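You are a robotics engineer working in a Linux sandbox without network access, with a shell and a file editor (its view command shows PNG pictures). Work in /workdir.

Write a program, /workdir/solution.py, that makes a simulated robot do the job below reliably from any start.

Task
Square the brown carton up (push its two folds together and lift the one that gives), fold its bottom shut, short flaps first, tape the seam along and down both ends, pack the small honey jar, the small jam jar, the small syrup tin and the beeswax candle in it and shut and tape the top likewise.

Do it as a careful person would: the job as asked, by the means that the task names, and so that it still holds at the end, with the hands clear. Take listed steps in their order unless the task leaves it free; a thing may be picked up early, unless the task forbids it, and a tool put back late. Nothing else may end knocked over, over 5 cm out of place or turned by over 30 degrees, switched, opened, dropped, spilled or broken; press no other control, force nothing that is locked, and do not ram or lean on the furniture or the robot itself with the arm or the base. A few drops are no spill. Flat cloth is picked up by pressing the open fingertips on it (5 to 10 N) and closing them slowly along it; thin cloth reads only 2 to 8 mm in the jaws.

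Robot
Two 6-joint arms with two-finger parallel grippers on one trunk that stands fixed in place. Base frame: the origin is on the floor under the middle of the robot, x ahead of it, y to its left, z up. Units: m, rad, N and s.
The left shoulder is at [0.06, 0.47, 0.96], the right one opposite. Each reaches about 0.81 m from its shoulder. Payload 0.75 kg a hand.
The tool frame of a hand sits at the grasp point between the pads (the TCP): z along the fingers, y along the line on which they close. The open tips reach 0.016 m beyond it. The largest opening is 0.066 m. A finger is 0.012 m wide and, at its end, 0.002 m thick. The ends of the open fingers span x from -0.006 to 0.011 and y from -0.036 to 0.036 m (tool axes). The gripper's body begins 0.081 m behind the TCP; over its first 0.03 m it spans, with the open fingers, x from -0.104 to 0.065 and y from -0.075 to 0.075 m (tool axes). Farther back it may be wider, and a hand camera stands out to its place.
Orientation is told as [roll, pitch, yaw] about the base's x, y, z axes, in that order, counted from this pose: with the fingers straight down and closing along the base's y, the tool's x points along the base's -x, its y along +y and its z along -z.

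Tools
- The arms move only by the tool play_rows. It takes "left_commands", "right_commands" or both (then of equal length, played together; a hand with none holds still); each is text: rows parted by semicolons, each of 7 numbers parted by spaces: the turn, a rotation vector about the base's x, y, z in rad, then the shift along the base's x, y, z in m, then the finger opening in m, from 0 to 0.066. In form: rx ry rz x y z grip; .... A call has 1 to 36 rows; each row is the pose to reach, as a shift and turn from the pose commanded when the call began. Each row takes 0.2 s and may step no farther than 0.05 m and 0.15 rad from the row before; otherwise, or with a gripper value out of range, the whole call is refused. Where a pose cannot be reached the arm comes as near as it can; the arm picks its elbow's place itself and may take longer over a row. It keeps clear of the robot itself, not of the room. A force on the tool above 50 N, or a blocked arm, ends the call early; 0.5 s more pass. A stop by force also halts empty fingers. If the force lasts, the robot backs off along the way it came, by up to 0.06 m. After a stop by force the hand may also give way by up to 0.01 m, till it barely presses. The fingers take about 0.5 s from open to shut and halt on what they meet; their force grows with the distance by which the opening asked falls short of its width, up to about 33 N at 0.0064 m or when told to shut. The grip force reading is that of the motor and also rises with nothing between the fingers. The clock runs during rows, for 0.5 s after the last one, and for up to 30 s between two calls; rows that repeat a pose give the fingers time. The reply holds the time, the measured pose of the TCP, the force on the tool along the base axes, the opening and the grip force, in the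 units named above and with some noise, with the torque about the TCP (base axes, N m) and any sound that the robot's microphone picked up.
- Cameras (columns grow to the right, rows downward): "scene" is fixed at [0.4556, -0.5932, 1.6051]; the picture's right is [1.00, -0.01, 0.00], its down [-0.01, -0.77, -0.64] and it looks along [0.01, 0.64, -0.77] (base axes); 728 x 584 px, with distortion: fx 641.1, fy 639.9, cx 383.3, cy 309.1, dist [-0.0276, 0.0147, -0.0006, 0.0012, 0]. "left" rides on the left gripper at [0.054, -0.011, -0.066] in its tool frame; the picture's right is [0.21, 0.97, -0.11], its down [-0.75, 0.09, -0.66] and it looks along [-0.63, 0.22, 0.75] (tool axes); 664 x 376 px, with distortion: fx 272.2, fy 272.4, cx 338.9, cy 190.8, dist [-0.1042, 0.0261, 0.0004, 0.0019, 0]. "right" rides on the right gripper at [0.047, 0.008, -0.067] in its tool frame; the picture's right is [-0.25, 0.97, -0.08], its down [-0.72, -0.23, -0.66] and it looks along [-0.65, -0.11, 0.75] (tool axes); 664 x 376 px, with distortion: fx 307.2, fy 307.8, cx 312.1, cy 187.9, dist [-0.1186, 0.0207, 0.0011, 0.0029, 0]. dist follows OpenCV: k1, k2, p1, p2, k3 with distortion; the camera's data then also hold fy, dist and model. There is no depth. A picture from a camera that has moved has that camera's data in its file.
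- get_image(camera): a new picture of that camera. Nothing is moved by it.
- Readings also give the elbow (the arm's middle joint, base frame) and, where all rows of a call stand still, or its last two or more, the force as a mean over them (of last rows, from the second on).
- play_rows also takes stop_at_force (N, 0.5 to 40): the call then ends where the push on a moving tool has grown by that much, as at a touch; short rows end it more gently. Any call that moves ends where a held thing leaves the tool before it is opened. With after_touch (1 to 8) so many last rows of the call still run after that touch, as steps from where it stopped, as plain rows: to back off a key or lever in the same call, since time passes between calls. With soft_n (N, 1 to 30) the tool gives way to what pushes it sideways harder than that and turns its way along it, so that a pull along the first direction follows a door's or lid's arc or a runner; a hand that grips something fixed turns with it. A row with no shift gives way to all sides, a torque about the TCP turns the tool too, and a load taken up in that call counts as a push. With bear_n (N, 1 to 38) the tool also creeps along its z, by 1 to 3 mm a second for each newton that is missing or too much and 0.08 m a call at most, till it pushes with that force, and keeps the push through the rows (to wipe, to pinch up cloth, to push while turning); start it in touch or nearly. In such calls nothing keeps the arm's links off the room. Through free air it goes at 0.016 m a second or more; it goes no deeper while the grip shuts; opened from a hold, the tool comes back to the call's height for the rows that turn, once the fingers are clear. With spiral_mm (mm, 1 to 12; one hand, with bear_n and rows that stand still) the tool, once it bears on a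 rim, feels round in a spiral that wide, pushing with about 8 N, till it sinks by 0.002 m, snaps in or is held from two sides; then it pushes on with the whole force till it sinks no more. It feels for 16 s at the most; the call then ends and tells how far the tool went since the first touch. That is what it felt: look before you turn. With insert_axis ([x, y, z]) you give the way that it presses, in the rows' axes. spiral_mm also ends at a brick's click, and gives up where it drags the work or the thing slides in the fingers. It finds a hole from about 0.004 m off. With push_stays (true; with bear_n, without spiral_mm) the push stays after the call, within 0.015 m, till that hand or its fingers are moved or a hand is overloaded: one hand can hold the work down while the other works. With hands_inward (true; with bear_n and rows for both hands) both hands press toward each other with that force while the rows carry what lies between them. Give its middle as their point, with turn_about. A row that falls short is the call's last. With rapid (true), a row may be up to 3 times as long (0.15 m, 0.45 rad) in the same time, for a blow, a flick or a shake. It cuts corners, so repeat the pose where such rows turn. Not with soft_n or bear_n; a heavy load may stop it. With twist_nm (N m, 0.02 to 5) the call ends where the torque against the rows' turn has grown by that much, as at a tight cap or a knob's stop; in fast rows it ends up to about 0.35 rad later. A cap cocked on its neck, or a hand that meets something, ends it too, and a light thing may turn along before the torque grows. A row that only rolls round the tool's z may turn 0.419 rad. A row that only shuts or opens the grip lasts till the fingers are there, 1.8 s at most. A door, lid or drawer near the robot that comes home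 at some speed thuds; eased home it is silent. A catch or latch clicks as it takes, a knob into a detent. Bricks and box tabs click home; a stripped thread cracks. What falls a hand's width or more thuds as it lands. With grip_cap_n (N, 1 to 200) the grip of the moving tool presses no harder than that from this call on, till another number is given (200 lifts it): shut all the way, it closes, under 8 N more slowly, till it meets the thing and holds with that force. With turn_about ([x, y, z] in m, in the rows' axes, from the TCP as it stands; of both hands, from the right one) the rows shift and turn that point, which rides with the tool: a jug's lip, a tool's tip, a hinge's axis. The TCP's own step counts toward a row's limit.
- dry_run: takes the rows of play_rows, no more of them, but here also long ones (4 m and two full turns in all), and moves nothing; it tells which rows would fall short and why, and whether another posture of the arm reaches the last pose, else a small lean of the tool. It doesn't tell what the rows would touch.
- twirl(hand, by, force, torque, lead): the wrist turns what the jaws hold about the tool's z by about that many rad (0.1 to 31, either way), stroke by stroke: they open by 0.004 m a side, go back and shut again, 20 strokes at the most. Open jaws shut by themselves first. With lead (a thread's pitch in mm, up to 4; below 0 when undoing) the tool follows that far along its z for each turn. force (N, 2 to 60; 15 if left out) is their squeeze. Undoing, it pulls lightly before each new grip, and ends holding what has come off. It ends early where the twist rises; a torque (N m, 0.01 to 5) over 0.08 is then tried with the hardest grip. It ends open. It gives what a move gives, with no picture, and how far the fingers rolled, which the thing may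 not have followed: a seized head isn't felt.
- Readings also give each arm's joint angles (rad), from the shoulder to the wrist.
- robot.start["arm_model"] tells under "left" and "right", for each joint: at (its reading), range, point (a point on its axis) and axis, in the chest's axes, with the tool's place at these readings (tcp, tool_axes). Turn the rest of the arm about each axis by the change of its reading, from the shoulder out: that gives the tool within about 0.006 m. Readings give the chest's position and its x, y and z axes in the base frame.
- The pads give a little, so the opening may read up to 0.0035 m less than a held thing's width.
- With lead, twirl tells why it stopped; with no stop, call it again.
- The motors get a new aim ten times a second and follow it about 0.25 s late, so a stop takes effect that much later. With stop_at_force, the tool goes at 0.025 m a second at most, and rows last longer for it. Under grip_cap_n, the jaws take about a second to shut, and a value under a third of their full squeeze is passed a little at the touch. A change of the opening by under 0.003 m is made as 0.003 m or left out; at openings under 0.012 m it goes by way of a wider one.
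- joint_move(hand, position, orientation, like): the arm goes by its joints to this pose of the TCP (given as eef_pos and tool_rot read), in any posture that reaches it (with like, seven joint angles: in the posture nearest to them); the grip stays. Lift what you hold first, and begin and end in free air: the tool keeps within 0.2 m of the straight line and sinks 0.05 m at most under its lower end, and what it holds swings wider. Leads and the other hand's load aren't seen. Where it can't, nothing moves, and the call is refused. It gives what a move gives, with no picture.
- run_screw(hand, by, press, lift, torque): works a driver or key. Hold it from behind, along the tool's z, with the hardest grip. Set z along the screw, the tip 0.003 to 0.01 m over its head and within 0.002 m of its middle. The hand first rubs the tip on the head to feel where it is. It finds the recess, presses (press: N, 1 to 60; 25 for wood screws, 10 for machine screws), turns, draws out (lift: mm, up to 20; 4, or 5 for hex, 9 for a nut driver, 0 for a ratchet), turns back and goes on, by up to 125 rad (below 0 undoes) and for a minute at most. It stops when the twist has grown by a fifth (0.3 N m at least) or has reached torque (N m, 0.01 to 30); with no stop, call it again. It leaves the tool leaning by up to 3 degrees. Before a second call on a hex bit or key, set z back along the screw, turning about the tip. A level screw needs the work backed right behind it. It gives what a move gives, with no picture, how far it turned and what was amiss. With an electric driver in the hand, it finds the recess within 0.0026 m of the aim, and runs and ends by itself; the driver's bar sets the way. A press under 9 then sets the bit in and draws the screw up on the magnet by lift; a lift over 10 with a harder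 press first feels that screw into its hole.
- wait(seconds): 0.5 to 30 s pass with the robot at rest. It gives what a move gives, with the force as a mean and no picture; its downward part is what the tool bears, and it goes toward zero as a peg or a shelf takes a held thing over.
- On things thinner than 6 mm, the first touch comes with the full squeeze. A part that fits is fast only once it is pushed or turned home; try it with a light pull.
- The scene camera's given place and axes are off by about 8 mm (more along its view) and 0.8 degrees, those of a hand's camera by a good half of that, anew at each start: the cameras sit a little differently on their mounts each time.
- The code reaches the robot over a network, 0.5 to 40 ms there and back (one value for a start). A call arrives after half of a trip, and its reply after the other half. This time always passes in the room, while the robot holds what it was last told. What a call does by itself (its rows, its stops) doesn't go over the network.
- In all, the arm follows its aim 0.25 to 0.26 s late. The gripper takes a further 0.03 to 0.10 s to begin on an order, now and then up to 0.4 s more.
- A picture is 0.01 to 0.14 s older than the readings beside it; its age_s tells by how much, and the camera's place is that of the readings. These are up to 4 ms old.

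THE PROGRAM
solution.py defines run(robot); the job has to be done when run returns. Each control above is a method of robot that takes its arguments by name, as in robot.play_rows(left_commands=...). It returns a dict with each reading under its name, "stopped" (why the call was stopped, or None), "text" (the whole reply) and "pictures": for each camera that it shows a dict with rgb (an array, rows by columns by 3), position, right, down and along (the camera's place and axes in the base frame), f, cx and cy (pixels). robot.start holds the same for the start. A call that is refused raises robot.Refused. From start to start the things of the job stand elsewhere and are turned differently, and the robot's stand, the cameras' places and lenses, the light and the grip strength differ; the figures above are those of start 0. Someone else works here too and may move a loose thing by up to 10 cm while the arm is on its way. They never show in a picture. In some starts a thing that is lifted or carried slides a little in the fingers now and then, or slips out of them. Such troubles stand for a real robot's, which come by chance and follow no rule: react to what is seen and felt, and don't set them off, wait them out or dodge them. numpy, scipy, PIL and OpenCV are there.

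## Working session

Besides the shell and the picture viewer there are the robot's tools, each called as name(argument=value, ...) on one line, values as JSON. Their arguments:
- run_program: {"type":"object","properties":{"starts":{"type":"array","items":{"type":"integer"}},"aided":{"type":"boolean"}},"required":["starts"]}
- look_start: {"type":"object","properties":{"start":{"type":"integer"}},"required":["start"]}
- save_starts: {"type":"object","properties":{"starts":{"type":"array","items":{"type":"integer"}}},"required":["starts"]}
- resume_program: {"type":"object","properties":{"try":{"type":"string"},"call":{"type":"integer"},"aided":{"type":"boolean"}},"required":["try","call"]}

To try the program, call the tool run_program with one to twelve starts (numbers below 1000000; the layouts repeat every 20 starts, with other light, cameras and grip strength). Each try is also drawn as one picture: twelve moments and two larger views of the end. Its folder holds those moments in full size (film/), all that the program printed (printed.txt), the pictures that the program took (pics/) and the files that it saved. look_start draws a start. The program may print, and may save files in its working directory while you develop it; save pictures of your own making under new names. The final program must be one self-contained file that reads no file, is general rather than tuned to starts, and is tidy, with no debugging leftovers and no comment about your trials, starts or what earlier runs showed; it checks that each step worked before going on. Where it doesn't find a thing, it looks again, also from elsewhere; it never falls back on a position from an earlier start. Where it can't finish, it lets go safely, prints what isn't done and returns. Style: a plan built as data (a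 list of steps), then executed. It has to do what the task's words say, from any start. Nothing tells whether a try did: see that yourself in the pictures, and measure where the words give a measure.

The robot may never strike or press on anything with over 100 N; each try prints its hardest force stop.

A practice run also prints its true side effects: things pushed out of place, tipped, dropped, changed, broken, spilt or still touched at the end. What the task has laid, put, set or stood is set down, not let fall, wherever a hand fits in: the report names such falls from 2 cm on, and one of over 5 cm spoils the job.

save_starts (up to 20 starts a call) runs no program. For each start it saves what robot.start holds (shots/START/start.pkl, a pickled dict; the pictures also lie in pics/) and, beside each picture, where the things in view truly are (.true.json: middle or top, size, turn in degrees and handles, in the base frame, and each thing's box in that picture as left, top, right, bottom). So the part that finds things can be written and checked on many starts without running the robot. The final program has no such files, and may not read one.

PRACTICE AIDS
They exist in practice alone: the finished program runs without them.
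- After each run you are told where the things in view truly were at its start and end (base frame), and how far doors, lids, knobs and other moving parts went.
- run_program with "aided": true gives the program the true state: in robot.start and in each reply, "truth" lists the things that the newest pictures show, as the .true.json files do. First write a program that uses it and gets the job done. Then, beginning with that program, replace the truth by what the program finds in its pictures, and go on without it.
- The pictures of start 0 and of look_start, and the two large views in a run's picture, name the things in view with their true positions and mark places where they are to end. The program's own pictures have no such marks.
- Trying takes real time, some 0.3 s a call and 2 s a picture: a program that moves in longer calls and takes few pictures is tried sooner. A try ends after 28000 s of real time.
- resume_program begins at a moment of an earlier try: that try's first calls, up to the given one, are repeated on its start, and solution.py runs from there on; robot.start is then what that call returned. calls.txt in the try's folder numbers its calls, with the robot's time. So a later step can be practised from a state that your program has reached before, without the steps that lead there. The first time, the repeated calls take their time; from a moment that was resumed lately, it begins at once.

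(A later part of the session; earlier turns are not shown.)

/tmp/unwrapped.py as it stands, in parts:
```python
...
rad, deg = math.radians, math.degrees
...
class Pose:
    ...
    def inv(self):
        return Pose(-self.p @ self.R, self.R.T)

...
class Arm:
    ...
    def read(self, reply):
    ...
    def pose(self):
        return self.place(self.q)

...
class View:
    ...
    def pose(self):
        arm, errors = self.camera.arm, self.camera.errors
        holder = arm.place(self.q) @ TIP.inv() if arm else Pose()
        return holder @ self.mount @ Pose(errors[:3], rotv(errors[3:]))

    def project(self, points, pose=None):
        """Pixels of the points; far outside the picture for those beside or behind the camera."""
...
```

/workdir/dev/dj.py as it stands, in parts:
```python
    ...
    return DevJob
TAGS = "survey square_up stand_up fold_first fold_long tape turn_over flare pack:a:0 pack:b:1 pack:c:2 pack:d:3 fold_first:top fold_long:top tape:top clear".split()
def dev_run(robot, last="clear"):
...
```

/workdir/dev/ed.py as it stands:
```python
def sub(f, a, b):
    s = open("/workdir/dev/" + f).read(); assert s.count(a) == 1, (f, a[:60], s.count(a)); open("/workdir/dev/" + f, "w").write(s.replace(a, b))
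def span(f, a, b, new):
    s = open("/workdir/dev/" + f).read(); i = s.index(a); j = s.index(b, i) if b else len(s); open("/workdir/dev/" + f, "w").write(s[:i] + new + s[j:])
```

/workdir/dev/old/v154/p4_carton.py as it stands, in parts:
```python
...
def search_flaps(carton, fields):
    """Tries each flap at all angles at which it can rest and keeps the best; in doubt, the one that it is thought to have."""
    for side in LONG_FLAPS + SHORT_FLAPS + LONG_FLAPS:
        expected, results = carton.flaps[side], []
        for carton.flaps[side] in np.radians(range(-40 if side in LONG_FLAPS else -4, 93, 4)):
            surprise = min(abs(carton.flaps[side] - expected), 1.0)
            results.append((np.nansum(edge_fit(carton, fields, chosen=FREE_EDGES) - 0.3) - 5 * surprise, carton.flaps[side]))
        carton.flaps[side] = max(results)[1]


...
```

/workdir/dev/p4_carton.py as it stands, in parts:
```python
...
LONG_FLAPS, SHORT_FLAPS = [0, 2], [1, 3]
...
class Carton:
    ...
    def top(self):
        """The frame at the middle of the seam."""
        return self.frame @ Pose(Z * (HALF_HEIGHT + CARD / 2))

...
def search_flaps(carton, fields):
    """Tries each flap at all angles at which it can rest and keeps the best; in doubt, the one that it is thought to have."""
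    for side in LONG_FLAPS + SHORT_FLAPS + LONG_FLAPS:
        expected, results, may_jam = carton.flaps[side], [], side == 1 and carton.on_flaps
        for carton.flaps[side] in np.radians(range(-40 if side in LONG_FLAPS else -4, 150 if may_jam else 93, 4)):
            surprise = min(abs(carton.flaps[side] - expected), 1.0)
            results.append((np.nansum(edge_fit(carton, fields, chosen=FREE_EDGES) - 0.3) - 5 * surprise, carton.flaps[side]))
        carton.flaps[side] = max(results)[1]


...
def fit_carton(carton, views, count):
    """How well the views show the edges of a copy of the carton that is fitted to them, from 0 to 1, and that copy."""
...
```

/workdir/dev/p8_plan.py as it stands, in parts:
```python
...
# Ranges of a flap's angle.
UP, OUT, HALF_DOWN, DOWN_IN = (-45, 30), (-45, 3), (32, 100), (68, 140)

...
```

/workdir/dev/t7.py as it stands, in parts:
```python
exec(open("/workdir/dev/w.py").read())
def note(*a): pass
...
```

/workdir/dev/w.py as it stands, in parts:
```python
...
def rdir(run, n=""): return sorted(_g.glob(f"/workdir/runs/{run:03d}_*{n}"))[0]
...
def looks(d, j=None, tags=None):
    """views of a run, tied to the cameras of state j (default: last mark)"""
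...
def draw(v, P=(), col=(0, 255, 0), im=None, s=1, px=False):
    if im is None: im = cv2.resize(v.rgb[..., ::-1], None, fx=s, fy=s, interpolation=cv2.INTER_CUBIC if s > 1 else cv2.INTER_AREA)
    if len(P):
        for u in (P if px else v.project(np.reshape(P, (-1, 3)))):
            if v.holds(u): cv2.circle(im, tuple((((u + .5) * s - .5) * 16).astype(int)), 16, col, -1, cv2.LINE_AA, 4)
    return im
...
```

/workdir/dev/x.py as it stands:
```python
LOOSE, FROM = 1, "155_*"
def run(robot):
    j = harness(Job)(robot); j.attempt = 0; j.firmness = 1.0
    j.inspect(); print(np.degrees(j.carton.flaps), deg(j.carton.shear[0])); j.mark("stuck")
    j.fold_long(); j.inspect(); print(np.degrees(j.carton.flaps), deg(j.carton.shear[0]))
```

```bash
cd /workdir/dev; cat > t8.py <<'E'
exec(open("/workdir/dev/w.py").read())
out = []
for d in [d for r in sys.argv[1:] for d in sorted(_g.glob(f"/workdir/runs/{r}_*"))]:
    try: j, V = looks(d, tags=("square_up", "parked", "stand_up", "fold_first", "across", "fold_long"))
    except Exception as e: print(d[-12:], "skip", repr(e)[:60]); continue
    group, row = [], []
    for v in V:
        c = getattr(v.then, "carton", None)
        if c is None or not c.on_flaps or c.taped: group = []; continue
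        group.append(v)
        if v.camera.name == "scene":
            fit, C = fit_carton(c, group, 4); row.append("%.0f%s" % (deg(C.flaps[1]), "!!!" * bool(deg(C.flaps[1]) > 98))); group = []
    print(d[-3:], *row, end=" | ", flush=True)
E
(time python3 t8.py 132 125 119) > /tmp/a.txt 2>&1 & (time python3 t8.py 123 118 115) > /tmp/b.txt 2>&1; wait; cat /tmp/a.txt /tmp/b.txt
```

```text
941 -1 1 78 91 81 | 942 -1 3 79 81 81 | 944 -4 -3 86 89 85 | 947 0 1 92 88 88 | 949 -1 3 92 82 88 | 950 -0 3 85 85 87 | 951 0 -0 85 81 88 | 954 -1 -1 131!!! 88 87 | 955 -1 0 77 86 85 | 957 -0 3 73 88 88 | 826 -0 3 84 85 87 | 860 -1 -0 83 85 88 | 864 -3 4 98 87 87 | 883 -2 0 86 88 85 | 885 -1 0 82 85 88 | 888 -1 -1 87 87 86 | 893 -2 1 81 87 88 | 896 -0 -0 79 89 85 | 899 -1 1 80 81 86 | 815 -1 1 94 86 85 | 826 -0 1 83 88 86 | 832 1 2 85 84 135!!! | 841 -1 1 80 89 88 | 843 -0 1 79 88 87 | 845 1 4 94 88 86 | 848 -1 -2 91 86 86 | 851 0 1 101!!! 86 88 | 
real	2m43.317s
user	2m39.940s
sys	0m0.839s
832 0 1 91 79 86 88 | 843 -0 1 78 88 87 | 851 1 0 84 86 88 | 860 -1 -0 90 86 87 | 861 -1 1 81 89 88 | 862 -1 2 97 81 86 | 864 -3 4 97 86 87 | 867 -1 0 98 89 89 | 869 -0 3 96 88 87 | 870 -0 1 89 86 135!!! | 813 -1 0 81 87 87 | 815 -1 1 95 87 85 | 820 0 0 86 84 89 89 | 822 -2 1 77 89 88 | 824 -1 3 75 99!!! 88 | 826 -0 3 83 88 85 | 827 -1 1 97 89 88 | 829 -2 0 79 88 88 | 832 0 1 82 82 86 88 | 834 -1 4 84 85 85 | 800 -1 1 85 87 88 | 810 -0 2 94 87 88 | 811 0 -0 85 87 86 | 812 -0 -1 84 88 86 | 813 -1 0 125!!! 88 87 | 814 -1 2 73 88 88 | 815 | 816 -0 1 93 86 85 | 817 -1 1 111!!! 89 85 | 818 1 5 101!!! 87 87 | 819 -1 1 111!!! 87 89 | 
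real	3m5.899s
user	3m2.752s
sys	0m1.055s
```

```bash
cd /workdir/dev; cat > t9.py <<'E'
exec(open("/workdir/dev/w.py").read())
ims = []
def crop(v, im, c, W=330, H=250):
    u = v.project(c); k = 0.2 * v.focus[0] / (v.pose.inv() @ c)[2] / (W / 2)
    out = cv2.warpAffine(im, np.array([[k, 0, u[0] - k * W / 2], [0, k, u[1] - k * H / 2]]), (W, H), flags=cv2.WARP_INVERSE_MAP | cv2.INTER_LINEAR)
    return out[::-1, ::-1].copy() if v.camera.arm else out
for run, n, k in ((132, 954, 2), (115, 813, 2), (115, 819, 2), (132, 955, 2), (119, 832, 4), (123, 870, 4)):
    j, V = looks(rdir(run, n), tags=("square_up", "parked", "stand_up", "fold_first", "across", "fold_long")); group, G = [], []
    for v in V:
        c = getattr(v.then, "carton", None)
        if c is None or not c.on_flaps or c.taped: group = []; continue
        group.append(v)
        if v.camera.name == "scene": G.append(group); group = []
    g = G[k]; c = g[-1].then.carton
    for v in (g[0] if k == 4 else g[1], g[-1]): ims.append(crop(v, draw(v), c.top.p))
cv2.imwrite("/workdir/my/a.png", np.vstack([np.hstack(ims[i:i + 4]) for i in (0, 4, 8)]))
E
python3 t9.py
```

```text
(no output)
```

View /workdir/my/a.png

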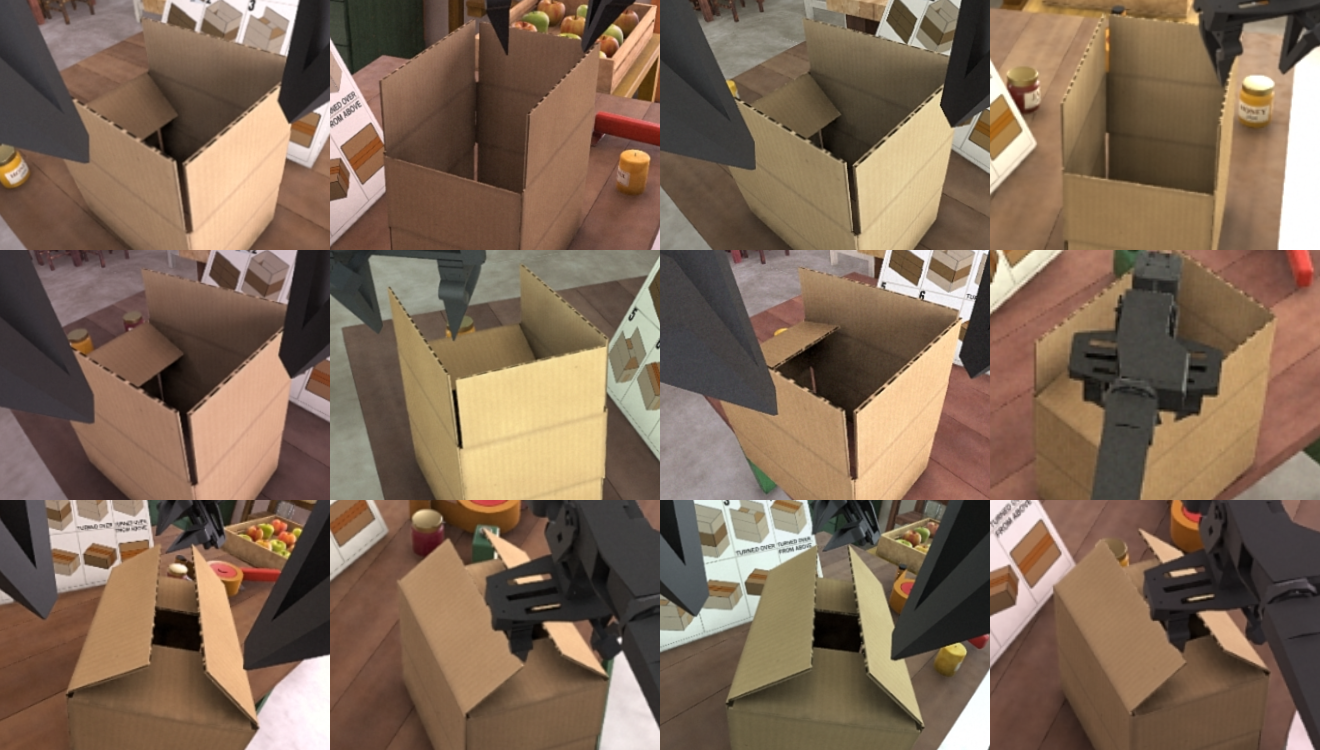

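```bash
cd /workdir/dev; cat > e.py <<'E'
from ed import *
sub("p4_carton.py", """        expected, results, may_jam = carton.flaps[side], [], side == 1 and carton.on_flaps
        for carton.flaps[side] in np.radians(range(-40 if side in LONG_FLAPS else -4, 150 if may_jam else 93, 4)):""", """        expected, results = carton.flaps[side], []
        deepest = 150 if side == 1 and may_catch else 93
        for carton.flaps[side] in np.radians(range(-40 if side in LONG_FLAPS else -4, deepest, 4)):""")
sub("p4_carton.py", '''the one that it is thought to have."""
    for side in LONG_FLAPS + SHORT''', '''the one that it is thought to have.

    While only the bottom's first flap keeps the walls square, they may catch it deep inside; the second one frees it.
    """
    may_catch = carton.on_flaps and carton.flaps[1] > rad(45) > carton.flaps[3]
    for side in LONG_FLAPS + SHORT''')
sub("p8_plan.py", "(68, 140)", "(68, 160)")
E
PYTHONPATH=. python3 e.py; ./mkx x.py
```

```text
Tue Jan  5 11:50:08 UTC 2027
```

resume_program(try="154_start980", call=241, aided=true)

```text
start 980: the program ran to its end; ended at 454 s after 29 calls; force stops 0; side effects: none; picture: runs/158_start980/film.png
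truly, at the start (base frame, m): brown carton middle [0.456, 0.081, 0.743], turned -80.0 degrees; small honey jar middle [0.403, 0.283, 0.775], turned 103.0 degrees; brown carton inside top [0.412, 0.074, 0.829], turned -80.0 degrees; small jam jar middle [0.425, -0.256, 0.772], turned 124.0 degrees; small syrup tin middle [0.517, 0.371, 0.776], turned 4.0 degrees; beeswax candle middle [0.571, -0.24, 0.769], turned -100.0 degrees; brown carton back bottom flap middle [0.392, -0.102, 0.753], turned to 0.0 degrees (shut 90.0, open 0.0); brown carton back wall middle [0.485, -0.086, 0.753], turned to 178.0 degrees (shut 90.0, open 0.0); brown carton left bottom flap middle [0.362, 0.101, 0.75], turned to 0.0 degrees (shut 90.0, open 0.0); brown carton left wall middle [0.451, 0.116, 0.75], turned to 2.0 degrees (shut 90.0, open 0.0); brown carton front bottom flap middle [0.364, 0.065, 0.743], turned to 0.0 degrees (shut 90.0, open 0.0); brown carton left top flap middle [0.539, 0.131, 0.75], turned to 0.0 degrees (shut 90.0, open 0.0); brown carton front top flap middle [0.549, 0.097, 0.743], turned to 0.0 degrees (shut 90.0, open 0.0); brown carton back top flap middle [0.577, -0.071, 0.753], turned to 0.0 degrees (shut 90.0, open 0.0)
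truly, at the end (base frame, m): brown carton middle [0.327, -0.025, 0.877], turned -91.0 degrees; small honey jar middle [0.367, 0.434, 0.775], turned 103.0 degrees; brown carton inside top [0.414, -0.027, 0.922], turned -91.0 degrees; small jam jar middle [0.486, -0.361, 0.772], turned 124.0 degrees; small syrup tin middle [0.517, 0.371, 0.776], turned 4.0 degrees; beeswax candle middle [0.561, -0.303, 0.769], turned -100.0 degrees; brown carton front bottom flap middle [0.359, -0.026, 0.958], turned to 46.6 degrees (shut 90.0, open 0.0); brown carton right bottom flap middle [0.414, -0.108, 0.925], turned to 88.9 degrees (shut 90.0, open 0.0); brown carton left bottom flap middle [0.414, 0.049, 0.925], turned to 88.7 degrees (shut 90.0, open 0.0); brown carton left wall middle [0.417, 0.092, 0.877], turned to 87.9 degrees (shut 90.0, open 0.0); brown carton right wall middle [0.412, -0.152, 0.877], turned to 87.9 degrees (shut 90.0, open 0.0); brown carton back bottom flap middle [0.466, -0.034, 0.954], turned to 52.8 degrees (shut 90.0, open 0.0); brown carton left top flap middle [0.417, 0.092, 0.788], turned to -0.0 degrees (shut 90.0, open 0.0); brown carton back wall middle [0.501, -0.034, 0.877], turned to 92.1 degrees (shut 90.0, open 0.0); brown carton right top flap middle [0.412, -0.151, 0.788], turned to 0.0 degrees (shut 90.0, open 0.0); brown carton front top flap middle [0.329, -0.025, 0.784], turned to 1.8 degrees (shut 90.0, open 0.0)
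truly, parts that move: brown carton back bottom flap turns from 90 (shut) to 0 (open) degrees: 0 at the start, -2.5 to 90.3 on the way, 52.8 at the end; brown carton back wall turns from 90 (shut) to 0 (open) degrees: 178 at the start, 92.1 to 178 on the way, 92.1 at the end; brown carton left bottom flap turns from 90 (shut) to 0 (open) degrees: 0 at the start, 0 to 149.9 on the way, 88.7 at the end; brown carton left wall turns from 90 (shut) to 0 (open) degrees: 2 at the start, 2 to 87.9 on the way, 87.9 at the end; brown carton front bottom flap turns from 90 (shut) to 0 (open) degrees: 0 at the start, 0 to 90.3 on the way, 46.6 at the end; brown carton left top flap turns from 90 (shut) to 0 (open) degrees: 0 at the start, 0 to 0 on the way, -0 at the end; brown carton front top flap turns from 90 (shut) to 0 (open) degrees: 0 at the start, 0 to 9.1 on the way, 1.8 at the end; brown carton back top flap turns from 90 (shut) to 0 (open) degrees: 0 at the start, -2.1 to 2.5 on the way, 0.8 at the end
resumed 155_start980 fold_first 0.0234
[ -0.54  146.227   0.636  -0.412] -4.176290876382572
[53.505 91.157 46.555 88.395] -2.055129155863328
```

```bash
cd /workdir/dev; cut -c1-170 ../runs/158_start980/notes.txt | grep -v "^    " | head -14
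```

```text
easiest look 0 0
easiest look 0 0
fit 0.71
track moved15 (-3,3,0) yaw0 sh-4/-4 fl(-1,146,1,0)/(0,147,0,0)
MARK stuck call 5 t=391.0
MARK across call 5 t=391.0
easiest gripped (62,) 0.0
pinch 0.0026 L(86,96,99) e(-2,12,-9) F(-9,5,1) lb=147 lw=86
fold_long:1969 L(92,101,99) e(5,17,-8) F(-6,6,2) R(18,-51,43) e(2,14,5) F(11,9,3) kb=-2 kt=-2 ft=6 lb=91 lw=88 rb=96
fold_long:1970 L(69,102,98) e(6,18,-4) F(14,1,1) R(16,-50,43) e(0,15,6) F(7,7,3) kb=19 ft=6 lb=90 lw=88 rb=96
fold_long:1972 L(65,98,101) e(2,14,-2) F(11,-2,1) R(3,67,52) e(-3,19,13) F(9,18,7) kb=18 ft=8 lb=90 lw=88 rb=96
fold_long:1973 L(53,99,92) e(3,15,-2) F(11,-2,0) R(2,66,50) e(-4,19,12) F(7,17,6) kb=35 ft=9 lb=90 lw=88 rb=96
fold_long:1972 L(53,100,91) e(3,17,-3) F(9,0,0) R(13,-38,47) e(-3,15,6) F(-1,-2,12) kb=35 ft=2 lb=90 lw=88 rb=92
fold_long:1973 L(52,103,88) e(10,19,3) F(13,-2,6) R(11,-36,44) e(-5,17,4) F(-5,-2,6) kb=38 ft=3 lb=90 lw=88 rb=94
```

```bash
cd /workdir/dev; python3 t8.py 119 132 > /tmp/a.txt 2>&1 & python3 t8.py 123 115 > /tmp/b.txt 2>&1; wait; cat /tmp/a.txt /tmp/b.txt | tr '|' '\n' | grep '!!!'; ./mkf; ./ck; cp ../solution.py old/final_g.py; diff old/final_f.py old/final_g.py
```

```text
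 851 0 1 101!!! 86 88 
 954 -1 -1 131!!! 88 87 
 813 -1 0 125!!! 88 87 
 817 -1 1 111!!! 89 85 
 818 1 5 101!!! 87 87 
 819 -1 1 111!!! 87 89 
2546 lines; longest [120, 120, 120, 120, 120]
unused []
undefined set()
['print(f"Could not {name}: {trouble}")', 'print("Not done: " + "; ".join(step.name for step in undone) if undone else "The']
1137a1138,1139
> 
>     While only the bottom's first flap keeps the walls square, they may catch it deep inside; the second one frees it.
1138a1141
>     may_catch = carton.on_flaps and carton.flaps[1] > rad(45) > carton.flaps[3]
1141c1144,1145
<         for carton.flaps[side] in np.radians(range(-40 if side in LONG_FLAPS else -4, 93, 4)):
---
>         deepest = 150 if side == 1 and may_catch else 93
>         for carton.flaps[side] in np.radians(range(-40 if side in LONG_FLAPS else -4, deepest, 4)):
2496c2500
< UP, OUT, HALF_DOWN, DOWN_IN = (-45, 30), (-45, 3), (32, 100), (68, 140)
---
> UP, OUT, HALF_DOWN, DOWN_IN = (-45, 30), (-45, 3), (32, 100), (68, 160)
```

```bash
cd /workdir; cmp solution.py dev/old/final_g.py && echo same; ls runs | tail -4
```

```text
same
155_start980
156_start980
157_start980
158_start980
```

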